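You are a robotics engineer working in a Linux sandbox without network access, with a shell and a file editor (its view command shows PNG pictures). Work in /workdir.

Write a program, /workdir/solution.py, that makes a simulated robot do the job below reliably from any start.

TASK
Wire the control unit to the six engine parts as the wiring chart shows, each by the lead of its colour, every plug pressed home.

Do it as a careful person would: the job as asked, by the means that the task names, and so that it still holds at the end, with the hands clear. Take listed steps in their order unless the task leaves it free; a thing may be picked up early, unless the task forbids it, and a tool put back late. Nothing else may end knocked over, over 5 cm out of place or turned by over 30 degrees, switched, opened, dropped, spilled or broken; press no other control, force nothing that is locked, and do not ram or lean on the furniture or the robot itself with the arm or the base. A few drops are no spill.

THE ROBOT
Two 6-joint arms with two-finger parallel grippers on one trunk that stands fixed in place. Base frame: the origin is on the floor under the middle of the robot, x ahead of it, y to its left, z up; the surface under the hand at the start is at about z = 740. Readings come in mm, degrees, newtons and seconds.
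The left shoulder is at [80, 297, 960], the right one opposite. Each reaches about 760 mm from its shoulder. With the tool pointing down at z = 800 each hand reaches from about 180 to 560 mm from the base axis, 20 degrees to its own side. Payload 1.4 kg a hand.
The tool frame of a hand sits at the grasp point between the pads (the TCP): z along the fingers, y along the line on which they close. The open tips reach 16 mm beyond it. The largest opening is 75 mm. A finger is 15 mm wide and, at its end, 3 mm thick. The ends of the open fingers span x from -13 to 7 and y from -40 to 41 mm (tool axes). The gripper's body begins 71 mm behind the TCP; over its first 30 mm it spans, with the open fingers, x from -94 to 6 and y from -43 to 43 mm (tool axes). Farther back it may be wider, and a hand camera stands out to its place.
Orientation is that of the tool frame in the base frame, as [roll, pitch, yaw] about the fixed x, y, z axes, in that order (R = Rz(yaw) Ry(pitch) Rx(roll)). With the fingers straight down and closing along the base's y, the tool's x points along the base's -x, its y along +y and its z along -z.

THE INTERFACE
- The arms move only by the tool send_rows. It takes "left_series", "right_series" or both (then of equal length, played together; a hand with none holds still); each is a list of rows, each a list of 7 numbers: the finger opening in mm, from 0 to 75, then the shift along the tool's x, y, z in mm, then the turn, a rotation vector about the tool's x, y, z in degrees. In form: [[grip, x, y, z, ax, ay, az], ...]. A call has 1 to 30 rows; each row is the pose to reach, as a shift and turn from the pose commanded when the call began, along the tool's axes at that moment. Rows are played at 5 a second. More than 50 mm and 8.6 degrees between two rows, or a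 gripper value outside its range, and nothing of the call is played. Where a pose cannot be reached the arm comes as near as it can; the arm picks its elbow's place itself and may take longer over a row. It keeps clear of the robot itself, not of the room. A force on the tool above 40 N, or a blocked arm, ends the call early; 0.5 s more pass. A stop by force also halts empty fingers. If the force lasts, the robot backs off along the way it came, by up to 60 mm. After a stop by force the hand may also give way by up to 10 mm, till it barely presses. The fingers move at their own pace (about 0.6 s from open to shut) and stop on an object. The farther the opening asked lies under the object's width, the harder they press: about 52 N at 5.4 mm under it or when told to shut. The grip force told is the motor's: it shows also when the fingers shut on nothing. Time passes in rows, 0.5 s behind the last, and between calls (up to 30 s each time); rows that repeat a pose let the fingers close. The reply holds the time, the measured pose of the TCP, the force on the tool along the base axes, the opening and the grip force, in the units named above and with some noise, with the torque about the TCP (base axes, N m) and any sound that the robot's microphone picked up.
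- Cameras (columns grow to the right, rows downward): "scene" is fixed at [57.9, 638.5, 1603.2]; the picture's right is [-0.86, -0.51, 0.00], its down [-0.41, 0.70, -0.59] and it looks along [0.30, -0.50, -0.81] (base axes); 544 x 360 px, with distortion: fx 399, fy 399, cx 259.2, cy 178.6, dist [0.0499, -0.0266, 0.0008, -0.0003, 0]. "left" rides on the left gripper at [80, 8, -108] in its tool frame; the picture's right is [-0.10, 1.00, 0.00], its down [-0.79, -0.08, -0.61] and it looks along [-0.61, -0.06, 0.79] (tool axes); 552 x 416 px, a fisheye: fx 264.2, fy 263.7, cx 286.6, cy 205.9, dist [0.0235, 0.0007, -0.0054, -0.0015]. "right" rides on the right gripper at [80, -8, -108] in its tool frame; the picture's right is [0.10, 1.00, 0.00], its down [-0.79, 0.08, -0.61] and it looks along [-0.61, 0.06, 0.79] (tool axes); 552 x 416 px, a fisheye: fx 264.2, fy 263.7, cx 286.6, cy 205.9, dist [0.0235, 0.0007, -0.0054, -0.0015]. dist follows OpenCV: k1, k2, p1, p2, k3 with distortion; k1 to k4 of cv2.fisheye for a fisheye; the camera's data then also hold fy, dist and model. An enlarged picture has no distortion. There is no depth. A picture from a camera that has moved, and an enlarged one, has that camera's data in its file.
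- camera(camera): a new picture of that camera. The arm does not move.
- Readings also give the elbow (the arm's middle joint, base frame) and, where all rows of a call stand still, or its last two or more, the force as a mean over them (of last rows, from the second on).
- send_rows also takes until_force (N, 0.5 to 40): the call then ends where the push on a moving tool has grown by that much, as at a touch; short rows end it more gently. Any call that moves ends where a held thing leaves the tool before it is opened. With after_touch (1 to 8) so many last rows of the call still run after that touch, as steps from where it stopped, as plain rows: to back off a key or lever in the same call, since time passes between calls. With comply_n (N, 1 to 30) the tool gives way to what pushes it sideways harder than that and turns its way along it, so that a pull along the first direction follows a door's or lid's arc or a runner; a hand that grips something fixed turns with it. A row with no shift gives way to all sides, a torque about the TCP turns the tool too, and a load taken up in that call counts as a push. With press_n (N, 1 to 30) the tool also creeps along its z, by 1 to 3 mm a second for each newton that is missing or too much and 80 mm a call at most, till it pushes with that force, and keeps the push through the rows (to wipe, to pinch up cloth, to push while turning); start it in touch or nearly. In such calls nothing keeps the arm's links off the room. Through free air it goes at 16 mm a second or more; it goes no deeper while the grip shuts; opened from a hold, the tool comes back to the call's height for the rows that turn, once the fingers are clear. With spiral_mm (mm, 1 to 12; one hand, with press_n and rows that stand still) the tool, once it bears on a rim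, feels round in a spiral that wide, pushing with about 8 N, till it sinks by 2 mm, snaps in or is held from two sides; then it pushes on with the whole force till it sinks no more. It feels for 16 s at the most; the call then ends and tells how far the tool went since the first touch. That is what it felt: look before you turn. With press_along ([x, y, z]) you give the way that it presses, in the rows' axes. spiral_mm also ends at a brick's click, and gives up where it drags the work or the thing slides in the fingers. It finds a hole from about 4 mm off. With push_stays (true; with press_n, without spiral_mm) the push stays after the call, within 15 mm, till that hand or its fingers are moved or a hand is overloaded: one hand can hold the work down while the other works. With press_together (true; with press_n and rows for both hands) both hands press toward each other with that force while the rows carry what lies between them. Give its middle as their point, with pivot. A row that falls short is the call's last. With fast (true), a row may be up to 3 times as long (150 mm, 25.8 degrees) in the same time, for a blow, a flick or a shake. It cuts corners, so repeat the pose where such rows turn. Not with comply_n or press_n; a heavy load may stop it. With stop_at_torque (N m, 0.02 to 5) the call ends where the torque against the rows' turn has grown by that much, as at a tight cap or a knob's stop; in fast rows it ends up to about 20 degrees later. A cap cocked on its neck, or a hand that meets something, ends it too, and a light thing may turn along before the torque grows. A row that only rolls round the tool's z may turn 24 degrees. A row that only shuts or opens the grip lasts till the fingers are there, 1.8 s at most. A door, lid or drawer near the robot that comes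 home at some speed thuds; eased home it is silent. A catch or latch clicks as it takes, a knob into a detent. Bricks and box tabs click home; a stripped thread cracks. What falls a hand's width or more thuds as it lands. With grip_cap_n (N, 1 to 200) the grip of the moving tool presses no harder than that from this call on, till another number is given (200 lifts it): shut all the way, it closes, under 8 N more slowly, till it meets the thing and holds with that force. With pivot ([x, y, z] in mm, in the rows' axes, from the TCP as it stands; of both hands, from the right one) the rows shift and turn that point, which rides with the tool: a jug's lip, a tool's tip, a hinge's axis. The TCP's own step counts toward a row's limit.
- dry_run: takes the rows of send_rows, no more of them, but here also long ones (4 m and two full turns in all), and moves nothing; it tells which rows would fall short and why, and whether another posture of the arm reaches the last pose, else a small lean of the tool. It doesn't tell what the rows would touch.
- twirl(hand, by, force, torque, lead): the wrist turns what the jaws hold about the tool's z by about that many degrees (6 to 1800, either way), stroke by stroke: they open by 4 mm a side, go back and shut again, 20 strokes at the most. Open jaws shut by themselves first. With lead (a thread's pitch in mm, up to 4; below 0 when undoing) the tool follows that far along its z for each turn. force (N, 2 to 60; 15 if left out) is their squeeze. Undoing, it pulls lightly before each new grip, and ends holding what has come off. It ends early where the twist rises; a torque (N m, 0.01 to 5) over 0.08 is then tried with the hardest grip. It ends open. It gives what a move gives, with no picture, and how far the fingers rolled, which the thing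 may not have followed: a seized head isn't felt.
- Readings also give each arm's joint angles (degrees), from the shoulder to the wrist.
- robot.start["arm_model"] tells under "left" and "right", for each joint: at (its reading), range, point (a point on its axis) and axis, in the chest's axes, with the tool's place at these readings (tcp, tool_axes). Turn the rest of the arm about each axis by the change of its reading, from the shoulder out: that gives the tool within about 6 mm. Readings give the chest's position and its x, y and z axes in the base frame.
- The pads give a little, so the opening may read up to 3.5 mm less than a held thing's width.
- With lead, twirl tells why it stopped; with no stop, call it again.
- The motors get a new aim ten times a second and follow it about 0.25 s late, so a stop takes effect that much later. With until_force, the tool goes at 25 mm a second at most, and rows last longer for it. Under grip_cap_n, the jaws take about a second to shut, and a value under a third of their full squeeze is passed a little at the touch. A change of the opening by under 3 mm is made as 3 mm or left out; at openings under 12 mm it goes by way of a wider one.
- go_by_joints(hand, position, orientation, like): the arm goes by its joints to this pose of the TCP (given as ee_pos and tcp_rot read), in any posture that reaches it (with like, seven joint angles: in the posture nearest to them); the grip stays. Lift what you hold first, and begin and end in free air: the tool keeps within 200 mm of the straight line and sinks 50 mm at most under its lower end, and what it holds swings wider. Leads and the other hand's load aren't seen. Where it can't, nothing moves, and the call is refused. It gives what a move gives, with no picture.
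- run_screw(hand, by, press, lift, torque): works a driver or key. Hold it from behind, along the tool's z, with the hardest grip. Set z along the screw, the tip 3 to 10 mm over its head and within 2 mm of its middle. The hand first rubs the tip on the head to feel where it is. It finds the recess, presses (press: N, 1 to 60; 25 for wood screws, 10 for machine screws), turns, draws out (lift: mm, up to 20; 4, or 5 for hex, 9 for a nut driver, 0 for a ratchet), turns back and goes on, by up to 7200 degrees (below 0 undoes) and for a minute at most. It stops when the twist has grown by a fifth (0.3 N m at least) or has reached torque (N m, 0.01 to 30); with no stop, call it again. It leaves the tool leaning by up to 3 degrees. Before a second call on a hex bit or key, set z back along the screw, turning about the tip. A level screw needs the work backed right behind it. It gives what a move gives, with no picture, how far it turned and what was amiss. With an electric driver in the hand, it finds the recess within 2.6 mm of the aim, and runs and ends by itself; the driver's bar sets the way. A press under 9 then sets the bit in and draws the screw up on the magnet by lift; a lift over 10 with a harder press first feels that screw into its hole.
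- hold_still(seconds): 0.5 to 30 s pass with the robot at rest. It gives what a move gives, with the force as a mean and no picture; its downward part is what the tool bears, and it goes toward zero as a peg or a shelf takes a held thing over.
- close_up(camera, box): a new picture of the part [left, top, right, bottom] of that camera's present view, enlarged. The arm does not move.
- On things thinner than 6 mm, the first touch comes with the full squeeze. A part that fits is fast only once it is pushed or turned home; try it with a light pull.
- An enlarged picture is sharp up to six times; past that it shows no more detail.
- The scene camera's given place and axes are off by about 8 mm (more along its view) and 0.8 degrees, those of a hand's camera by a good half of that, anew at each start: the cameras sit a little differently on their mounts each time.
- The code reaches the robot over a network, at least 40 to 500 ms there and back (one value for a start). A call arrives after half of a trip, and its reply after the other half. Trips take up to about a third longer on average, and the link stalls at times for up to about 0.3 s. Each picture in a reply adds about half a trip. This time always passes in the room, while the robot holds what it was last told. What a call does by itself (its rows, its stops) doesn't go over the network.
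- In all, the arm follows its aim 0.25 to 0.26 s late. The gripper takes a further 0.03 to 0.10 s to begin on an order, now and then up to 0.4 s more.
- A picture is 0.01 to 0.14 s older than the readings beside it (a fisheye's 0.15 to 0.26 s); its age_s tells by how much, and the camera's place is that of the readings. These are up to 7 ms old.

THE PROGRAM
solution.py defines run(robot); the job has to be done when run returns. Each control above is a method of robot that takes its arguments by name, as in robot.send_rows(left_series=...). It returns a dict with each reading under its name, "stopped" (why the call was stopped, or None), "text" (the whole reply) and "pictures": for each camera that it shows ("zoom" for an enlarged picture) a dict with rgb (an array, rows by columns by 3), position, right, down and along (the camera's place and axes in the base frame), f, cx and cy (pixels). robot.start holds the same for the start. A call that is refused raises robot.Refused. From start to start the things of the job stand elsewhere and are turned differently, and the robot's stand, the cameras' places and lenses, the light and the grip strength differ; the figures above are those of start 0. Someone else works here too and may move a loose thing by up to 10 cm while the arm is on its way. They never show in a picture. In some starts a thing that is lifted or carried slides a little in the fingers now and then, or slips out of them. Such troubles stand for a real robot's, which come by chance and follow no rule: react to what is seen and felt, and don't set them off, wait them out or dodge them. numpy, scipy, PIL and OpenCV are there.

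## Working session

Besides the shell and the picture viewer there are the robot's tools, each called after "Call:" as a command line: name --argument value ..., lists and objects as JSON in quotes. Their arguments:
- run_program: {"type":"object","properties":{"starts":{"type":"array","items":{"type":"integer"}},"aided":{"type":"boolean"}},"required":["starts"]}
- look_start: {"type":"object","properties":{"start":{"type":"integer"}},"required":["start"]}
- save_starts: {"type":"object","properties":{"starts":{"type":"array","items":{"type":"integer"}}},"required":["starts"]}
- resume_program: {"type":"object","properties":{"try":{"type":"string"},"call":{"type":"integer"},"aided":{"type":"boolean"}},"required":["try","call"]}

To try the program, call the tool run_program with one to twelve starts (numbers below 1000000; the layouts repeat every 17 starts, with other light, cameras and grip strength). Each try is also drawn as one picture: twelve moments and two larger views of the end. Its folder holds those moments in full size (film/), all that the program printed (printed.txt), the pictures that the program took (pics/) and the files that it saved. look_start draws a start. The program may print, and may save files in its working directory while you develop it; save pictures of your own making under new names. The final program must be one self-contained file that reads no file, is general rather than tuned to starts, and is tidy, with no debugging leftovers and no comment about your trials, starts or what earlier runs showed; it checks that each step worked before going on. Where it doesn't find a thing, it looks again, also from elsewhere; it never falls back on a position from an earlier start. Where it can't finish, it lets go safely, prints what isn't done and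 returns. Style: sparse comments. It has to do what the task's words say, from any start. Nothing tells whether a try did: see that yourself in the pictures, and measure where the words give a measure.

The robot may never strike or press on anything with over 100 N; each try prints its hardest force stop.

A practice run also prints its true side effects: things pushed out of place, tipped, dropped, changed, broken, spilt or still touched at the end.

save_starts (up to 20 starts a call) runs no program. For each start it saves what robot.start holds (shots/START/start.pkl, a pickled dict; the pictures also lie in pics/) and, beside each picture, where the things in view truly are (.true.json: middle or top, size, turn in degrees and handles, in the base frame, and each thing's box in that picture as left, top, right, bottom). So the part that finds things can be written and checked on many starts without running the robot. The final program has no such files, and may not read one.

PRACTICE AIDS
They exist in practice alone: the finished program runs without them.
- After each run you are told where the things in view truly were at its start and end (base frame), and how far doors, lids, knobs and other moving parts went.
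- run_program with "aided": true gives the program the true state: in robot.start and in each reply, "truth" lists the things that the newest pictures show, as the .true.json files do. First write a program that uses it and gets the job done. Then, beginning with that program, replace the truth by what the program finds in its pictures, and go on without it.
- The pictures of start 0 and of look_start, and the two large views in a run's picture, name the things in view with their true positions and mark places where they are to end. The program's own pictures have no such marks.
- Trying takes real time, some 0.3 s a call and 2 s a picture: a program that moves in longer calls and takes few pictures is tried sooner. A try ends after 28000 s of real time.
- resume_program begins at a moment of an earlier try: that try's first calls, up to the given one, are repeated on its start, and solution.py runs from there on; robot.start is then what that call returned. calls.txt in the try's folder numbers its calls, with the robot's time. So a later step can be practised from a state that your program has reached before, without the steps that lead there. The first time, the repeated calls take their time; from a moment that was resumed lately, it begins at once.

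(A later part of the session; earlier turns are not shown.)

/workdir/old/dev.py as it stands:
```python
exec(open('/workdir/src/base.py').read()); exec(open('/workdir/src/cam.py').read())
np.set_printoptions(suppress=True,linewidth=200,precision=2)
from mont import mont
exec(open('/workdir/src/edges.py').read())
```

```bash
cd /workdir && cat src/f_*.py src/g_*.py src/h_*.py src/i_*.py
```

```text
# ---------------------------------------------------------------- what the hands must keep clear of

BENCH_BOXES = [((8, -445, -46), (125, 445, -40)), ((14, -400, -40), (120, 400, 35)), ((20, -420, -40), (120, 400, 54)),
               ((30, -290, -40), (100, -226, 68)), ((36, 336, -40), (100, 392, 128)), ((140, -230, -46), (300, 230, 500))]
BENCH_BOXES += [((0, y - 12, -9), (14, y + 12, 9)) for y in SOCKETS.values()]
ROBOT_BOX = ((-300, -430, 0), (135, 430, 925))


def gripper_points(width):
    """Points on the hand's surface, fingertips first."""
    points = []
    for z in (16, 11, 5, -3, -12, -20, -32, -45, -54, -62):
        far, thick = (np.interp(-z, [-cut[0] for cut in FINGER], [cut[k] for cut in FINGER]) for k in (1, 2))
        points += [(x, side * (width / 2 + y), z) for side in (1, -1) for y in (0, thick)
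                   for x in np.linspace(7, far, 3 if z > -15 else 6)]
    for (x0, y0, z0), (x1, y1, z1) in (((-94, -44, -210), (7, 44, -70)), CAMERA_BODY):
        points += list(np.mgrid[x0:x1:5j, y0:y1:5j, z0:z1:5j].reshape(3, -1).T)
    return np.array(points)


class Room:
    """The fixed things round the hands, and the plugs that are home."""

    def __init__(self, calibration):
        self.calibration, self.seated, self.hands = calibration, {}, {}

    @property
    def bench(self):
        return self.calibration.bench

    def socket(self, name, gap=0.):
        """A plug's pose with its body this far from the socket."""
        return self.bench @ frame(p=(-BODY[0] - gap, SOCKETS[name], 0))

    def free_sockets(self, colour):
        return [name for name in CHART[colour] if name not in self.seated]

    def on_table(self, place, height=0.):
        """A place on the map as a point in the base frame."""
        return apply(self.bench, (*place, height - SOCKET_HEIGHT))

    def mapped(self, point):
        return apply(inv(self.bench), point)[..., :2]

    def seated_plugs(self):
        return [frame(p=(-BODY[0], SOCKETS[name], 0)) for name in self.seated]

    def hand(self, T, width):
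        if width not in self.hands:
            self.hands[width] = gripper_points(width)
        return apply(T, self.hands[width])

    def clearance(self, T, width):
        """The gap between the hand and the room; the fingers alone may come down to the table."""
        points = self.hand(T, round(width))
        gap = min(box_distance(points, *ROBOT_BOX).min(), points[-250:, 2].min() - TABLE - 4)
        if self.bench is None:
            return gap
        points = apply(inv(self.bench), points)
        points = points[points[:, 0] > -90]
        if not len(points):
            return min(gap, 40)
        boxes = np.array(BENCH_BOXES + [((-36, SOCKETS[name] - 10, -7), (0, SOCKETS[name] + 10, 7)) for name in self.seated])
        return min(gap, 40, box_distance(points[:, None], boxes[:, 0], boxes[:, 1]).min())

    def above(self, arm, T, level, back):
        """Joint angles for a pose raised toward a level, drawn in to the shoulder where reach runs out."""
        near = self.bench is not None and apply(inv(self.bench), T[:3, 3])[0] > -120
        rise, inward = max(TABLE + level - T[2, 3], 0), unit((arm.base - T[:3, 3]) * (1, 1, 0))
        for share in (1, .8, .6, .4, .2) if rise or back * near else ():
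            for pull in (0, 25, 50, 80):
                q = arm.solve(shifted(T, Z * rise * share - X * back * near + inward * min(pull, rise * share / 2)))
                if arm.room(q) > 2 * DEG:
                    return [q]
        return []

    def route(self, arm, goal, width, heights):
        """Joint angles that lead to the goal: up to the first height, across to the second, and down."""
        start, end = arm.pose, arm.solve(goal)
        needed = min(12, self.clearance(start, width) - 1, self.clearance(goal, width) - 1)
        lowest = min(start[2, 3], goal[2, 3], TABLE + min(heights) - 20) - 2
        routes = []
        for extra in (0, 40, 90, 150):
            for back in (0, 35, 80):
                path = self.above(arm, start, heights[0] + extra, back) + self.above(arm, goal, heights[1] + extra, back) + [end]
                poses = [arm.true_pose(q) for a, b in zip([arm.q] + path, path) for q in arm.steps(a, b, 20)]
                margin = min(min(self.clearance(T, width) - needed, T[2, 3] - lowest) for T in poses)
                if margin >= 0:
                    return path
                routes.append((margin, path))
        margin, path = max(routes, key=lambda route: route[0])
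        if margin < -6:
            raise Trouble(f'no clear way for the {arm.name} arm')
        return path


# ---------------------------------------------------------------- leads on the table

CELL = 2.
CELLS = np.moveaxis(np.mgrid[-380:60:CELL, -680:680:CELL], 0, -1)
FREE_TABLE = ((-305, -615), (0, 615))
CABLE_RADIUS = 2.3
LEAD = 490.
STRIDE = 5.
# The way in which a thin cable shifts the wood's colour, and how far that may be off, in degrees.
TINTS = {'red': (-15, 22), 'orange': (36, 22), 'yellow': (100, 25), 'green': (165, 30), 'blue': (245, 35), 'white': (243, 30)}


def on_map(image, places):
    return sample(image, (places[..., 1::-1] - CELLS[0, 0, ::-1]) / CELL)


def distances(mask):
    return CELL * cv2.distanceTransform(np.uint8(~mask), cv2.DIST_L2, 3).clip(0, 200)


def bearing(v):
    return np.arctan2(v[..., 1], v[..., 0])


def compass(angle):
    return np.stack([np.cos(angle), np.sin(angle)], -1)


def disc(radius):
    r = int(radius / CELL + 1)
    weights = ramp(norm(np.moveaxis(np.mgrid[-r:r + 1, -r:r + 1], 0, -1)) * CELL, radius + 1, radius - 1)
    return (weights / weights.sum()).astype(np.float32)


def tints(rgb):
    """How much each pixel of a flat picture is tinted toward each lead's colour, against the wood round it."""
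    logs, wood = np.log(np.maximum(rgb, 0) + 8), np.float32(likeness(rgb, 'wood') > .9)[..., None]
    ground = cv2.GaussianBlur(np.dstack([logs * wood, wood]), (0, 0), 9) + 1e-3 * np.r_[np.log(WOOD + 8), 1]
    red, green, blue = np.moveaxis(cv2.GaussianBlur(logs, (0, 0), .6) - ground[..., :3] / ground[..., 3:], -1, 0)
    way, size = np.arctan2(green - blue, red - green), np.hypot(green - blue, red - green)
    masks = {colour: ramp(size, .07, .26) * ramp(np.abs(wrap(way - angle * DEG)), (off + 10) * DEG, (off - 6) * DEG)
             for colour, (angle, off) in TINTS.items()}
    masks['white'] *= ramp(red + green, -.1, .15)
    masks['blue'] *= ramp(red - blue, -.25, -.6) * ramp(red, 0, -.15)
    return {colour: np.float32(mask) for colour, mask in masks.items()}


def trace(mask, start, headings, length):
    """The smooth path from a plug's middle that keeps best to a cable."""
    ridge = cv2.GaussianBlur(mask, (0, 0), .9)
    ridge = np.minimum(1.3 * ridge, 1) - .5 * cv2.GaussianBlur(mask, (0, 0), 4)
    bends = np.array([0, 5, -5, 11, -11, 20, -20]) * DEG
    paths, scores = np.tile(start[:2], (len(headings), 1, 1)), np.zeros(len(headings))
    for step in range(int(length / STRIDE)):
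        options = bends[:3] if step < 5 else bends
        ahead = (headings[:, None] + options).ravel()
        places = paths[:, -1].repeat(len(options), 0) + STRIDE * compass(ahead)
        gains = (scores[:, None] - 2.5 * options ** 2).ravel() + on_map(ridge, places) * (step > 3)
        order = np.argsort(-gains)
        _, first = np.unique(np.rint(np.c_[places / 2.5, wrap(ahead) / .15])[order] @ (1e6, 1e3, 1), return_index=True)
        keep = order[np.sort(first)[:500]]
        paths, headings, scores = np.concatenate([paths[keep // len(options)], places[keep, None]], 1), ahead[keep], gains[keep]
    return paths[0]


class Survey:
    """The table from above, in the bench frame, pieced together from wide pictures."""

    def __init__(self, room):
        self.room, self.range = room, np.full(CELLS.shape[:2], 620.)
        self.cables, self.bodies = ({colour: np.zeros(CELLS.shape[:2], np.float32) for colour in CHART} for _ in range(2))

    def add(self, view):
        T = inv(view.pose) @ self.room.bench
        points = apply(T, np.dstack([CELLS, np.full(CELLS.shape[:2], CABLE_RADIUS - SOCKET_HEIGHT)]))
        nearer = (norm(points) < self.range) & (box_distance(CELLS, *FREE_TABLE) < 5)
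        nearer[nearer] = view.sees(points[nearer], 6.)
        rgb, eye = sample(view.rgb, view.project(points)), inv(T)[:3, 3]
        self.range[nearer] = norm(points)[nearer]
        for colour, tint in tints(rgb).items():
            body = likeness(rgb, colour) * (ramp(tint, .2, .6) if colour == 'white' else 1)
            for name in set(CHART[colour]) & set(self.room.seated):
                plug = np.array([-BODY[0], SOCKETS[name]])
                body[norm(CELLS - plug - (plug - eye[:2]) * SOCKET_HEIGHT / eye[2]) < 24] = 0
            self.cables[colour][nearer], self.bodies[colour][nearer] = tint[nearer], body[nearer]

    def blobs(self, colour):
        """Where plugs of a colour may lie, the likeliest first."""
        mask = self.bodies[colour]
        full = cv2.filter2D(mask, -1, disc(10)) - .6 * np.maximum(cv2.filter2D(mask, -1, disc(34)) - .3, 0)
        full = cv2.GaussianBlur(full, (0, 0), 1.5)
        peaks = (full == cv2.dilate(full, np.ones((11, 11), np.uint8))) & (full > .4)
        return sorted(zip(full[peaks], CELLS[peaks]), key=lambda blob: -blob[0])

    def clutter(self, colours):
        return np.max([self.cables[colour] for colour in colours] + [np.zeros_like(self.range, np.float32)], 0)

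    def gaps(self, colours):
        """How far each place is from leads of these colours."""
        count, labels, stats, _ = cv2.connectedComponentsWithStats(np.uint8(self.clutter(colours) > .5))
        return distances((labels > 0) & (stats[labels, cv2.CC_STAT_AREA] > 12))

    def legs(self, colour):
        """From each loose plug of a colour, the path of its cable to a little past the middle."""
        mask, found = self.cables[colour], []
        for full, place in self.blobs(colour)[:4]:
            path = trace(mask, place, np.arange(0, 360, 10) * DEG, LEAD / 2 + 15)
            found.append((full + on_map(mask, path[5:30]).mean(), path))
        found.sort(key=lambda leg: -leg[0])
        log('legs', colour, [(score, path[0]) for score, path in found if score > .9])
        return [path for score, path in found if score > 1][:len(self.room.free_sockets(colour))]


# ---------------------------------------------------------------- finding loose plugs

def attitude(T):
    """A plug's heading, pitch and roll, with whichever face is up taken as its top."""
    heading, pitch, roll = Rotation.from_matrix(T[:3, :3]).as_euler('ZYX')
    return heading, pitch, wrap(2 * roll) / 2


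def underside(T):
    return T[2, 3] - np.abs(T[2, :3]) @ (BODY - 1.5) - 1.5


ALONG = -5.
BESIDE = np.stack(np.meshgrid(np.arange(-44., 36, 2), (1, -1), (13., 16, 19, 22), (-4.5, 3, 9), indexing='ij'), -1)
BESIDE = np.stack([BESIDE[..., 0], BESIDE[..., 1] * BESIDE[..., 2], BESIDE[..., 3]], -1)


class Plug:
    """A loose plug, and what lies beside it, as seen in enlarged pictures."""

    def __init__(self, colour, place):
        self.colour, self.place, self.pose, self.sights = colour, place, None, []

    def look(self, arm, reach):
        """Looks for the plug within reach of its last place and tells whether it is there."""
        camera = arm.pose @ arm.mount
        view = arm.zoom(apply(inv(camera), self.place), 38 + reach)
        starts, fits = list(match_lying(view, self.place, self.colour, reach)), []
        if self.pose is not None:
            T = inv(camera) @ self.pose
            starts.append(Patch(view, T[:3, 3], self.colour).match(T, 4))
        for (score, T), bonus in zip(starts, (.1, 0, .05)):
            fit, share = fit_plug(view, T, self.colour, [4, 4, 4, .08, .08, .1])
            fits.append((score + share + bonus, score, share, camera @ fit))
        _, score, share, pose = max(fits, key=lambda fit: fit[0])
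        log('inspect', self.colour, score, share, pose[:3, 3], np.array(attitude(pose)) / DEG)
        if score + share < .55 or share < .35:
            return False
        if self.pose is not None and (norm(pose[:3, 3] - self.place) > 12 or pose[:3, 0] @ self.pose[:3, 0] < .9):
            self.sights = []
        self.pose, self.place = pose, pose[:3, 3]
        points = apply(frame(about(2, heading_of(pose)), self.place), BESIDE.reshape(-1, 3))
        inside, own, eye = apply(inv(camera), points), apply(inv(pose), points), apply(inv(pose), camera[:3, 3])
        rgb = sample(view.rgb, view.project(inside))
        filled = np.max([likeness(rgb, colour) for colour in (*CHART, 'dark')], 0) > .5
        behind = own + 3 * (own - eye)
        seen = view.sees(inside, 1.5) & ~np.any([hidden(behind, eye, solid, 1.5) for solid in (BODY_SOLID, TAIL_SOLID, NOSE_SOLID)], 0)
        self.sights.append(np.where(seen, filled, 2).reshape(BESIDE.shape[:-1]))
        return True

    def landing(self):
        """How crowded the plug is, where along it the fingers best come down, and how much higher they must stay."""
        filled = (np.min(self.sights, 0) == 1).mean(2).max(1)
        x = BESIDE[:, 0, 0, 0, 0] - ALONG
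        crowding, offset = min((filled[np.abs(x - offset) < 8, 1:].max() + .2 * bool(offset) + abs(offset) / 200, offset)
                               for offset in (0, -10, -18, -28, 12, 20, 28))
        return crowding, offset, 4. * (filled[(x > min(offset, 0) - 8) & (x < max(offset, 0) + 8), 0].max() > .3)

    def covered(self):
        """Whether a cable may lie over the plug's front."""
        return (np.min(self.sights, 0) == 1)[np.abs(BESIDE[:, 0, 0, 0, 0] - 8) < 16, ..., 1:].mean() > .03


# ---------------------------------------------------------------- choosing grasps

OPENING = 34.
NOSE = X * 20
TIPS = np.array([(x, y, 16) for x in (7, -4.3) for y in (-OPENING / 2, OPENING / 2)])


def on_edge(pose):
    return abs(attitude(pose)[2]) > 55 * DEG


class Grasp:
    """A way to take a plug by its sides: the tool tilted back over the cable or, reversed, over the nose."""

    def __init__(self, tilt, reverse, lean):
        self.tilt, self.reverse, self.lean = tilt * DEG, reverse, lean * DEG
        self.cost = abs(tilt - 31) / 8 + abs(lean) / 8
        flat = lying(X, 0)
        self.held = inv(self.tool(flat)) @ flat @ frame(about(0, self.lean))
        self.name = tilt, reverse, lean

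    def tool(self, pose):
        heading, pitch, roll = attitude(pose)
        roll = np.clip(wrap(4 * roll) / 4 if on_edge(pose) else roll, -25 * DEG, 25 * DEG)
        R = about(2, heading) @ about(1, pitch) @ about(0, roll + self.lean) @ tool_axes(np.pi * self.reverse, self.tilt)
        place = apply(pose, X * ALONG) - R[:, 2] * 9
        return frame(R, (*place[:2], underside(pose) + 1.2 - (TIPS @ R[2]).min()))


GRASPS = sorted((Grasp(tilt, reverse, lean) for tilt in (31, 38, 23, 12) for reverse in (False, True) for lean in (0, 10, -10, 20, -20)),
                key=lambda grasp: grasp.cost)
FORWARD = [grasp for grasp in GRASPS if not grasp.reverse and not grasp.lean]


def relaxed(place, other):
    """How a plug comes to lie at a place, with its lead looping toward the robot and on to its other end."""
    gap = min(norm((place - other)[:2]), LEAD - 60) / 2
    bend = (place + other) / 2 - X * np.sqrt((LEAD / 2) ** 2 - gap ** 2)
    return lying(place, np.arctan2(place[1] - bend[1], place[0] - bend[0]))


class Planner:
    def __init__(self, room, arms):
        self.room, self.arms, self.known = room, arms, {}

    def reaches(self, arm, T, margin=4.):
        return min(arm.room(arm.solve(shifted(T, Z * rise))) for rise in (0, 48)) > margin * DEG

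    def serves(self, arm, name, held, margin=6.):
        """Whether the arm can press a plug held like this into that socket."""
        T = self.room.socket(name) @ inv(held)
        q = arm.solve(T)
        pressing = arm.leaning(q, apply(held, NOSE), self.room.bench[:3, 0] * 28)
        return arm.room(q) > margin * DEG and arm.room(pressing) > -4 * DEG and self.room.clearance(T, OPENING) > -2

    def servers(self, *names):
        if names not in self.known:
            self.known[names] = [(arm, grasp) for arm in self.arms for grasp in FORWARD
                                 if any(self.serves(arm, name, grasp.held) for name in names)]
        return self.known[names]

    def within_reach(self, servers, pose, swings=(0, 25, -25)):
        """Whether one of these arms can take a plug that lies about so."""
        return any(all(self.reaches(arm, grasp.tool(pose @ frame(about(2, swing * DEG)))) for swing in swings) for arm, grasp in servers)

    def options(self, plug, other):
        """Ways to take a plug: their cost, the arm, the grasp and the socket, or None to lay it down anew."""
        names, later = self.room.free_sockets(plug.colour), {}
        for name in names:
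            socket, rest = self.room.socket(name, 30)[:3, 3], [free for free in names if free != name]
            later[name] = norm(socket - plug.place) / 400
            if rest and other is not None:
                bend = apply(plug.pose, -X * LEAD / 2)
                sweep, passed = (wrap(bearing(point - bend) - heading_of(plug.pose)) for point in (socket, other.place))
                later[name] += (4 * ramp(sweep * np.sign(passed) - abs(passed), -15 * DEG, 0) + 4 * ramp(norm(socket - other.place), 280, 420)
                                + 3 * (not self.within_reach(self.servers(*rest), other.pose, (0, 10, -10))) - 2 * other.landing()[0])
        crowding = 8 * plug.landing()[0]
        for arm in self.arms:
            for grasp in GRASPS:
                T = grasp.tool(plug.pose)
                if not self.reaches(arm, T):
                    continue
                gap = self.room.clearance(T, OPENING)
                if gap < 2:
                    continue
                cost = crowding + grasp.cost + 3 * ramp(gap, 10, 2) + 2 * ramp(arm.room(arm.solve(T)), 15 * DEG, 0)
                for name in names if not grasp.reverse and not on_edge(plug.pose) else ():
                    if self.serves(arm, name, grasp.held):
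                        stretch = ramp(arm.room(arm.solve(self.room.socket(name) @ inv(grasp.held))), 25 * DEG, 0)
                        yield cost + later[name] + 2 * stretch, arm, grasp, name
                yield cost + 12 + 3 * grasp.reverse, arm, grasp, None

    def resting_place(self, arm, plug, held, other, gaps):
        """Where this arm should lay a plug so that it can be taken straight to a socket; gaps is the free room on the table."""
        names, bench = self.room.free_sockets(plug.colour), self.room.bench
        servers, goal = self.servers(*names), np.mean([self.room.socket(name)[:3, 3] for name in names], 0)
        strands = np.array([SOCKETS[name] for name in self.room.seated] + [1e3])
        rolls = (50, -50) if abs(held[1, 1]) < .7 else (0,)
        choices = []
        for spot in np.mgrid[-160:-69:15, -450:451:15, 0:1].reshape(3, -1).T:
            place = apply(bench, spot)
            pose = relaxed(place, other)
            free = np.mean([on_map(gaps, self.room.mapped(apply(pose, X * x))) for x in (-15, 0, 12)])
            cost = (4 * ramp(free, 36, 10) + 3 * ramp(np.abs(strands - spot[1]).min(), 50, 20) + abs(spot[0] + 90) / 60
                    + norm(place - goal) / 400 + 20 * ramp(norm(place - other), 300, 420) + 2 * ramp(norm(place - other), 70, 30))
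            choices += [(cost + abs(swing) / 15, pose, swing, roll) for swing in (0, 25, -25, 50, -50, 80, -80) for roll in rolls]
        fallback = None
        for _, pose, swing, roll in sorted(choices, key=lambda choice: choice[0]):
            heading = heading_of(pose) + swing * DEG
            for pitch in (0, 12 * DEG):
                laid = lying(pose[:3, 3], heading, pitch, (roll + 90 * bool(roll)) * DEG, 6 * bool(roll))
                T = max((laid @ frame(about(0, flip)) @ inv(held) for flip in (0, np.pi)), key=lambda T: -T[2, 2])
                if self.reaches(arm, T) and self.room.clearance(T, OPENING) > 6:
                    fallback = T if fallback is None else fallback
                    if self.within_reach(servers, lying(pose[:3, 3], heading_of(pose) + swing * DEG / 2)):
                        return T
                    break
        if fallback is None:
            raise Trouble(f'no place to lay the {plug.colour} plug')
        return fallback
```

```bash
cd /workdir && cat src/j_*.py src/z_*.py dev.py t37.py maps.py
```

```text
# ---------------------------------------------------------------- moving leads by their cables

ORDER = ['red', 'blue', 'green', 'yellow', 'orange', 'white']
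PINCH_OPENING = 22.
PINCH_POINT = np.array([2., 0, 13])
HAIRPIN = 225.
SPLAY = 33.


def loop_area(colour):
    """The part of the map that a lead needs for being wired."""
    ys = [SOCKETS[name] for name in CHART[colour]]
    return (-np.sqrt(LEAD ** 2 - np.ptp(ys) ** 2) / 2 + 10, min(ys) - 20), (0, max(ys) + 20)


def dangling(room, arm, stops):
    """Joint angles that hold a cable at these points and headings, the tool swung outward as far as needed."""
    path = []
    for point, heading in stops:
        azimuth = bearing(point - arm.base)
        for swing in (*range(0, 56, 5), -10, -20):
            R = tool_axes(azimuth, swing * DEG) @ about(2, azimuth - heading)
            T = frame(R, point - R @ PINCH_POINT)
            q = arm.solve(T)
            if arm.room(q) > (8 if 0 <= swing < 40 else 4) * DEG and room.clearance(T, PINCH_OPENING) > 8:
                path.append(q)
                break
        else:
            return None
    return path


class Pinch:
    """A way to take a lead by its cable, so many steps along a leg from the plug."""

    def __init__(self, room, arm, leg, step, heading, tilt, plugs):
        self.arm, self.shape, self.length = arm, leg[step - 2:step + 3], step * STRIDE
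        self.place, self.point = leg[step], room.on_table(leg[step])
        self.heading, self.toward = heading_of(room.bench) + heading, unit(room.on_table(plugs) - self.point)
        self.angle = wrap(bearing(self.toward) - self.heading)
        R = tool_axes(self.heading, tilt)
        corner = (7, 0, 16) if tilt > 0 else (-4.3, 0, 16)
        self.pose = frame(R, self.point - R @ corner - np.sign(tilt) * 4 * np.r_[compass(self.heading), 0])


class Mover:
    """Plans how a loose lead is lifted by its middle and laid out elsewhere, or the free end of one that is plugged in."""

    def __init__(self, planner, survey):
        self.planner, self.room, self.survey = planner, planner.room, survey
        self.legs = {colour: survey.legs(colour) for colour in CHART if self.room.free_sockets(colour)}
        self.loose = [colour for colour, legs in self.legs.items() if legs and len(self.room.free_sockets(colour)) == 2]

    def lies_over(self, upper, lower):
        def dense(legs):
            share = np.arange(0, 1, .2)[:, None, None]
            return np.vstack([(leg[:-1] + share * np.diff(leg, axis=0)).reshape(-1, 2) for leg in legs]
                             + [leg[0] + np.arange(1, 14)[:, None] * unit(leg[0] - leg[2]) for leg in legs])

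        a, b = dense(self.legs[upper]), dense(self.legs[lower])
        shared = a[norm(a[:, None] - b).min(1) < 1.5]
        votes = on_map(self.survey.cables[upper], shared) - on_map(self.survey.cables[lower], shared) if len(shared) else [0]
        if len(shared): log('over', upper, lower, len(shared), np.sum(votes))
        return np.sum(votes) > .3

    def uppermost(self, colour, below=()):
        """The lead to move first so that this one comes free."""
        above = [other for other in self.loose if other not in (colour, *below) and self.lies_over(other, colour)]
        return self.uppermost(above[0], (colour, *below)) if above else colour

    def blockers(self, colour):
        """The loose leads in the area that this one needs, the worst first."""
        shares = [(np.mean(ramp(box_distance(np.vstack(self.legs[other]), *loop_area(colour)), 10, -40)), other)
                  for other in self.loose if other != colour]
        log('blockers', [share for share in shares if share[0] > 0])
        return [other for share, other in sorted(shares, reverse=True) if share > .15]

    def pinches(self, arm, colour, avoid):
        """The best pinch with the plugs to the tool's left, and the best with them to its right, and their costs."""
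        own, gaps = self.survey.cables[colour], self.survey.gaps(set(CHART) - {colour})
        wanted, span = (LEAD / 2, 125) if colour in self.loose else (90, 70)
        sites = []
        for leg in self.legs[colour]:
            seen = on_map(own, leg)
            for step in range(9, len(leg) - 2):
                place, off, along = leg[step], abs(step * STRIDE - wanted), bearing(leg[step + 2] - leg[step - 2])
                if off <= span and seen[step - 2:step + 3].mean() > .45 and seen[5:step].mean() > .5:
                    beside = leg[step - 1:step + 2, None] + np.array([-15, -10, 10, 15])[:, None] * compass(along + np.pi / 2)
                    sites.append((off / 20 + 9 * ramp(on_map(gaps, place), 24, 8) + 5 * on_map(own, beside).max()
                                  + 9 * ramp(box_distance(place, *FREE_TABLE), -14, -2)
                                  + 3 * sum(norm(place - other) < 15 for other in avoid), leg, step, along))
        best, plugs = {}, np.mean([leg[0] for leg in self.legs[colour]], 0)
        for cost, leg, step, along in sorted(sites, key=lambda site: site[0]):
            for heading in (along, along + np.pi):
                for tilt in (10, 2, 20, 30, -8, -16):
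                    pinch, price = Pinch(self.room, arm, leg, step, heading, tilt * DEG, plugs), cost + abs(tilt - 10) / 20
                    if (price < best.get(pinch.angle > 0, [np.inf])[0] and self.planner.reaches(arm, pinch.pose, 3)
                            and self.room.clearance(pinch.pose, PINCH_OPENING) > 5):
                        best[pinch.angle > 0] = price, pinch
        return best.values()

    def peel(self, pinch, length):
        """Stops that lift a lead off the table without dragging its plugs far."""
        for share in (1, .6, .3, 0):
            stops = [(pinch.point + pinch.toward * length * ahead * share + Z * min(length + 78, 370) * rise, pinch.heading)
                     for ahead, rise in ((0, .12), (.2, .4), (.45, .7), (.65, 1))]
            for (point, _), gap in zip(stops, (35, 60, 70, 70)):
                point[0] = np.clip(point[0], self.room.bench[0, 3] + FREE_TABLE[0][0] + gap, self.room.bench[0, 3] - gap)
            if dangling(self.room, pinch.arm, stops):
                return stops
        return None

    def laying(self, pinch, top, end, heading, length):
        """Stops from the lifted lead on: across, then down and backward so that it comes to lie straight."""
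        heading, end = heading_of(self.room.bench) + heading, self.room.on_table(end)
        down = [(end + np.r_[compass(heading) * ahead, rise], heading - pinch.angle) for ahead, rise in
                ((length + 15, top[2] - TABLE), (length + 15, length + 40), (.75 * length, .72 * length), (.2 * length, .25 * length), (0, 12))]
        azimuths = [bearing(top + (down[0][0] - top) * k / 3 - pinch.arm.base) for k in range(4)]
        twists = wrap(np.array([pinch.heading - azimuths[0], down[0][1] - azimuths[3]]))
        return [(top + (down[0][0] - top) * k / 3, azimuths[k] + np.interp(k, (0, 3), twists)) for k in (1, 2)] + down

    def layouts(self, colour, length, staged):
        """Every way to lay a lead out: where the pinch ends, the heading from there to the plugs, and its cost."""
        grid = np.mgrid[-280:-49:15, -590:591:15, 0:360:10].reshape(3, -1).T
        end, heading = grid[:, :2].astype(float), wrap(grid[:, 2] * DEG)
        keep = box_distance(end + (length + 15) * compass(heading), (-262, -570), (-55, 570)) < 0
        end, heading, splay = end[keep], heading[keep], SPLAY * (colour in self.loose)

        def area(alongs, sides):
            return np.stack([end + along * compass(heading) + side * compass(heading + np.pi / 2) for along in alongs for side in sides], 1)

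        plugs = area(length + np.array([-30, -5, 20]), (-splay - 12, -splay + 10, splay - 10, splay + 12))
        whole, middle = np.concatenate([plugs, area(np.linspace(0, length - 50, 6), (-.8 * splay, .8 * splay))], 1), plugs.mean(1)
        earlier, later = ([other for other in part if other in self.legs] for part in (ORDER[:ORDER.index(colour)], ORDER[ORDER.index(colour) + 1:]))
        sockets = np.array([(-35, SOCKETS[name]) for name in self.room.free_sockets(colour)])
        far, gaps = norm(end[:, None] - sockets), self.survey.gaps(set(CHART) - {colour})
        cost = 3 * ramp(box_distance(whole, (-305, -615), (0, 615)).max(1), -30, 0)
        for others, weight in ((earlier, 6), (later, 2)):
            covered = ramp(on_map(self.survey.gaps(others), whole), 25, 5)
            cost += weight * (covered.mean(1) + covered.max(1) / 2)
        if not staged:
            needed = np.max([ramp(box_distance(whole, *loop_area(other)), 10, -40) for other in earlier] + [0 * whole[..., 0]], 0)
            return end, heading, cost + 12 * needed.mean(1) + 2 * ramp(on_map(gaps, end), 40, 10) + far.mean(1) / (400 if earlier else 80)
        raised = np.array([(x, SOCKETS[name]) for name in self.room.seated for x in (-40, -80)] + [(1e3, 0)])
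        room = on_map(gaps, plugs)
        cost += (6 * ramp(room, 24, 2).mean(1) + 2 * ramp(room.min(1), 20, 0) + 3 * ramp(norm(middle[:, None] - raised).min(1), 60 + splay, 30)
                 + 4 * ramp(plugs[..., 0].max(1), -60, -20) + 2 * ramp(np.abs(heading), 45 * DEG, 120 * DEG)
                 + 3 * ramp(far.min(1), 220, 400) + far.mean(1) / 200 + norm(middle[:, None] - sockets).min(1) / 200)
        for name in set(CHART[colour]) & set(self.room.seated):
            start = np.array([-60, SOCKETS[name]])
            cost += (50 * ramp(np.maximum(norm(middle - start) + 40, norm(end - start)), LEAD - length - 110, LEAD - length - 60)
                     + 3 * ramp(norm(middle - start) - norm(end - start), 0, -length))
        return end, heading, cost

    def wirable(self, colour, middle, heading):
        """Whether plugs that lie so can be taken straight to their sockets."""
        names = sorted(self.room.free_sockets(colour), key=SOCKETS.get)
        places = [middle + side * SPLAY * (len(names) - 1) * compass(heading + np.pi / 2) for side in (-1, 1)]
        return all(self.planner.within_reach(self.planner.servers(name), lying(self.room.on_table(place), heading_of(self.room.bench) + heading), (0, 15, -15))
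                   for name, place in zip(names, places))

    def plan(self, colour, staged, avoid):
        """The best move of a lead, to be wired from there or to wait there: the pinch and the joint angles, or None."""
        best = np.inf, None
        for arm in self.planner.arms:
            for price, pinch in self.pinches(arm, colour, avoid):
                length = HAIRPIN + abs(pinch.length - LEAD / 2) if colour in self.loose else pinch.length
                lift = self.peel(pinch, length)
                if not lift:
                    continue
                ends, headings, costs = self.layouts(colour, length, staged)
                reached = [apply(self.room.bench, np.c_[ends + ahead * compass(headings), 0 * headings]) - arm.base for ahead in (0, length + 15)]
                possible = np.all([(np.abs(norm(point[:, :2]) - middle) < span) & (arm.side * bearing(point) > -55 * DEG)
                                   & (np.abs(wrap(headings - pinch.angle - bearing(point))) < 110 * DEG)
                                   for point, middle, span in zip(reached, (340, 380), (125, 190))], 0)
                for index in sorted(np.nonzero(possible & (price + costs < min(best[0], 30)))[0], key=costs.__getitem__)[:1500]:
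                    end, heading = ends[index], headings[index]
                    middle = end + length * compass(heading)
                    path = (not staged or self.wirable(colour, middle, heading)) and dangling(self.room, arm, self.laying(pinch, lift[-1][0], end, heading, length)[::-1])
                    if path:
                        pinch.goal = end, heading / DEG, length, price, costs[index]
                        best = price + costs[index], (pinch, dangling(self.room, arm, lift) + path[::-1], middle)
                        break
        return best[1]


# ---- development wrapper
import pickle, traceback, glob, os, time as _time
_OUT = None
def _r(v):
    if isinstance(v, (float, np.floating)): return round(float(v), 2)
    if isinstance(v, (list, tuple)): return '(' + ' '.join(str(_r(x)) for x in v) + ')'
    return v
def log(*a):
    if _OUT is not None:
        with np.printoptions(suppress=True, precision=2, linewidth=200):
            print(f'[{len(_REC.calls)}]', *[_r(v) for v in a], file=_OUT, flush=True)

def _strip(r):
    r = dict(r)
    r['pictures'] = {k: {a: b for a, b in p.items() if a != 'rgb'} for k, p in r.get('pictures', {}).items()}
    return r

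def _load(d):
    start, calls = pickle.load(open(d + '/log.pkl', 'rb'))
    fs = sorted((f for f in glob.glob(d + '/pics/*.png') if '/000_' not in f), key=lambda f: int(f.split('/')[-1].split('_')[0]))
    todo = [p for c in calls if c[0] in ('camera', 'close_up') for p in c[2].get('pictures', {}).values() if 'file' not in p]
    for p, f in zip(todo, fs[len(fs) - len(todo):]): p['file'] = f
    return start, calls

class Recorder:
    def __init__(s, robot, start, past):
        s.robot, s.start, s.Refused, s.calls, s.past = robot, start, robot.Refused, [], past
    def __getattr__(s, name):
        def call(**kw):
            if len(s.calls) < len(s.past):
                c = s.past[len(s.calls)]
                assert c[0] == name, f'replay differs at {len(s.calls)}: {name} for {c[0]}'
                for k in ('left_series', 'right_series'):
                    if k in kw or k in c[1]:
                        d = np.abs(np.subtract(kw[k][-1], c[1][k][-1])).max()
                        if d > .05: log('REPLAY DIFFERS', d)
                s.calls.append(c); r = dict(c[2])
                if 'refused' in r: raise s.Refused(r['refused'])
                r['pictures'] = {k: dict(p, rgb=cv2.imread(p['file'])[..., ::-1].copy()) for k, p in r['pictures'].items() if 'file' in p}
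                return r
            try:
                r = getattr(s.robot, name)(**kw)
            except s.Refused as e:
                s.calls.append((name, kw, {'refused': str(e)})); raise
            s.calls.append((name, kw, _strip(r)))
            return r
        return call

_run = run
def run(robot):
    global _OUT, _REC
    start, past = robot.start, []
    if robot.start['time_s'] > 0:
        d, n = open('/workdir/resume.txt').read().split()
        start, past = _load('/workdir/runs/' + d); past = past[:int(n)]
    _OUT = open('out.txt', 'w'); _REC = Recorder(robot, start, past)
    t = _time.process_time()
    try:
        _run(_REC)
    except Exception:
        print(traceback.format_exc()[-400:]); traceback.print_exc(file=_OUT)
    finally:
        log('cpu', _time.process_time() - t)
        pickle.dump((start, _REC.calls), open('log.pkl', 'wb')); _OUT.close()
import glob,pickle,json,os,sys,time
for _f in sorted(glob.glob('/workdir/src/[a-y]_*.py')): exec(compile(open(_f).read(),_f,'exec'))
np.set_printoptions(suppress=True,linewidth=200,precision=2)
from mont import mont
class Fake:
    def __init__(s,start): s.start=start
def start_of(n): return pickle.load(open(f'/workdir/shots/{n}/start.pkl','rb'))
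def draw(view,pts,col=(255,0,255),im=None,r=18):
    if im is None: im=np.clip(view.rgb[...,::-1],0,255).astype(np.uint8).copy()
    for u in view.project(pts):
        if np.abs(u).max()<3000: cv2.circle(im,(int(u[0]*16),int(u[1]*16)),r,col,-1,cv2.LINE_AA,4)
    return im
def eul(T): return Rotation.from_matrix(T[:3,:3]).as_euler('xyz',degrees=True)
def label(im,t):
    im=im[::-1,::-1].copy(); cv2.putText(im,str(t),(4,18),0,.6,(0,255,255),2); return im
def log(*a): print(*[round(float(v), 2) if isinstance(v, (float, np.floating)) else v for v in a])
_z=open('/workdir/src/z_dev.py').read(); exec(_z[_z.index('def _load'):_z.index('class Recorder')]); exec(_z[_z.index('def _r('):_z.index('def log')])
def log(*a): print(*[_r(v) for v in a])
def load(d):
    d=glob.glob(f'/workdir/runs/{d}')[0]; return (d,*_load(d))
def picture(d,i,calls):
    (k,p),=calls[i][2]['pictures'].items(); p=dict(p); p['rgb']=cv2.imread(p['file'])[...,::-1].copy(); return k,p
class Replay:
    class Refused(Exception): pass
    class End(BaseException): pass
    def __init__(s,d,stop=None): s.d,s.start,s.calls=load(d); s.i=0; s.stop=stop or len(s.calls)
    def __getattr__(s,name):
        def call(**kw):
            if s.i>=s.stop or s.calls[s.i][0]!=name: raise s.End(f'{s.i} {name}')
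            r=dict(s.calls[s.i][2])
            if r.get('pictures') and name in('camera','close_up'): k,p=picture(s.d,s.i,s.calls); r['pictures']={k:p}
            s.i+=1
            if 'refused' in r: raise s.Refused(r['refused'])
            return r
        return call

def views(d):
    d,start,calls=load(d); rb=Fake(start); arms={h:Arm(rb,h) for h in('left','right')}
    def gen():
        for i,(n,kw,r) in enumerate(calls):
            if n in('camera','close_up'): yield i,View(picture(d,i,calls)[1],arms[kw['camera']])
            elif 'left_width' in r:
                for a in arms.values(): a.read(r)
    return arms,gen()
def truth(s):
    out={}
    for c in('left','right','scene'):
        j=json.load(open(f'/workdir/shots/{s}/pics/000_{c}.true.json'))
        for t in (j if isinstance(j,list) else j['things']):
            if 'plug' in t['name']: out[(t['name'].split()[0],*np.round(t['centre'][:2]))]=t
    return [(k[0],np.array(t['centre']),t) for k,t in out.items()]
def moves(d):
    """yield arm, list of row aims, q before, q after, reply, kw (assumes no resync)"""
    d,start,calls=load(d); rb=Fake(start); arms={h:Arm(rb,h) for h in('left','right')}
    for i,(n,kw,r) in enumerate(calls):
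        if n=='go_by_joints' and 'refused' not in r:
            a=arms[kw['hand']]; a.aim=a.inverse(frame(Rotation.from_euler('xyz',kw['orientation'],degrees=True).as_matrix(),kw['position'])); a.read(r)
        if n!='send_rows' or 'refused' in r: continue
        for h,a in arms.items():
            q0=a.q.copy(); a.read(r)
            if h+'_series' in kw:
                S=a.forward(a.aim); aims=[a.aim]+[a.inverse(nudged(S,np.array(row[1:])*(1,1,1,DEG,DEG,DEG))) for row in kw[h+'_series']]; a.aim=aims[-1]
                yield i,a,aims,q0,a.q.copy(),r,kw
                if r['stopped']: a.aim=a.q.copy()
def replay(d,stop,extra=None,hook=None):
    """runs the program on a recorded try up to a call; returns nothing, use hooks"""
    g=globals()
    if extra: exec(compile(open(extra).read(),extra,'exec'),g)
    if hook: hook(g)
    rb=Replay(d,stop); g['RB']=rb
    try: g['run'](rb)
    except Replay.End as e: pass
def show_fit(view,T,edges,colour,reach=4,crop=None,scale=1):
    im=np.clip(view.rgb[...,::-1],0,255).astype(np.uint8)
    im=cv2.resize(im,None,fx=scale,fy=scale,interpolation=cv2.INTER_CUBIC)
    if len(edges):
      uv,n,steps,st=edge_profiles(view,T,edges,reach,colour)
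      for u,nn,s in zip(uv,n,st):
        u=(u+.5)*scale-.5
        cv2.circle(im,(int(u[0]*16),int(u[1]*16)),22,(0,255,0) if s.max()>.02 and abs(steps[s.argmax()])<1.5 else (0,0,255),-1,cv2.LINE_AA,4)
    if crop is not None:
        c=((view.project(apply(T,edges[:,:3]).mean(0))+.5)*scale).astype(int); im=np.pad(im,((crop,crop),(crop,crop),(0,0)))[c[1]:c[1]+2*crop,c[0]:c[0]+2*crop]
    return im

def calibrated(d, n=26):
    """replays the calibration, then yields (call index, view) with calibrated arms"""
    rb=Replay(d); job=Job(rb); g=globals(); keep=g['log']; g['log']=lambda *a:None
    for arm in job.arms[::-1]: job.calibrate(arm)
    g['log']=keep
    def gen(want=None):
        for i,(n,kw,r) in enumerate(rb.calls):
            if n in('camera','close_up'):
                if want is None or i in want: yield i,View(picture(rb.d,i,rb.calls)[1],job.arms[kw['camera']=='right'])
            elif 'left_width' in r:
                for a in job.arms: a.read(r)
    return job,gen
COL=dict(red=(0,0,255),orange=(0,140,255),yellow=(0,255,255),green=(0,200,0),blue=(255,80,0),white=(255,255,255))
def show_map(sv,legs={},marks=(),text='',k=1.3):
    mk=np.zeros((*CELLS.shape[:2],3),np.uint8); mk[sv.range<619]=40
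    for c in COL: mk=np.maximum(mk,(np.maximum(sv.cables[c]*.7,sv.bodies[c])[...,None]*COL[c]).astype(np.uint8))
    mk=cv2.resize(mk,None,fx=k,fy=k)
    px=lambda P:((((np.asarray(P,float)-CELLS[0,0])[...,::-1]/CELL+.5)*k-.5)*16).astype(np.int32)
    for c,ls in legs.items():
        for l in ls: cv2.polylines(mk,[px(l)],False,(255,0,255),1,cv2.LINE_AA,4); cv2.circle(mk,tuple(px(l[49])),50,(255,255,0),1,cv2.LINE_AA,4)
    for y in SOCKETS.values(): cv2.circle(mk,tuple(px((0,y))),50,(150,150,150),-1,cv2.LINE_AA,4)
    for m in marks: cv2.polylines(mk,[px(m)],False,(255,255,0),1,cv2.LINE_AA,4)
    mk=mk[int(20*k):int(198*k),int(20*k):int(660*k)][::-1,::-1].copy(); cv2.putText(mk,str(text),(3,14),0,.5,(0,255,255),1); return mk
from dev import *
for d in sys.argv[1:]:
    job,gen=calibrated(d); n0=job.robot.i
    idx=[i for i,c in enumerate(job.robot.calls) if c[0]=='camera' and i>=n0][:5]
    sv=Survey(job.room)
    for i,v in gen(idx): sv.add(v)
    keep=log; log=lambda *a:None; m=Mover(job.planner,sv); log=keep
    print(d,m.blockers('red'),[m.uppermost(c) for c in ORDER])
    for c,st in (('white',False),('green',False),('orange',False),('red',True),('blue',True),('yellow',True)):
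        t=time.time(); mv=m.plan(c,st,[]); log(c,mv and (mv[0].arm.name,mv[0].place,mv[0].goal),time.time()-t)
"""maps.py RUN... : every survey (5 wide pictures in a row of overviews) as a picture strip"""
from dev import *
ims=[]
for d in sys.argv[1:]:
    job,gen=calibrated(d); calls=job.robot.calls; n0=job.robot.i
    idx=[i for i,c in enumerate(calls) if c[0]=='camera' and i>=n0 and c[1]['camera']!='scene']
    rgb=None; last=-9
    def flush():
        if rgb is not None:
            o=np.clip(rgb,0,255).astype(np.uint8)[28:200,20:660,::-1][::-1,::-1].copy(); o=cv2.resize(o,None,fx=1.4,fy=1.4); cv2.putText(o,f'{d} {last}',(3,14),0,.5,(0,255,255),1); ims.append(o)
    for i,v in gen(idx):
        if v.arm.pose[2,3]<930 or v.width<60: continue
        if i-last>4: flush(); rgb=np.zeros((*CELLS.shape[:2],3),np.float32); rng=np.full(CELLS.shape[:2],700.)
        last=i
        P=apply(inv(v.pose)@job.room.bench,np.dstack([CELLS,np.full(CELLS.shape[:2],-44.7)])); ok=norm(P)<rng; ok[ok]=v.sees(P[ok],4.)
        rgb[ok]=sample(v.rgb,v.project(P))[ok]; rng[ok]=norm(P)[ok]
    flush()
mont(ims,'v/m.png',2,rot=False)
```

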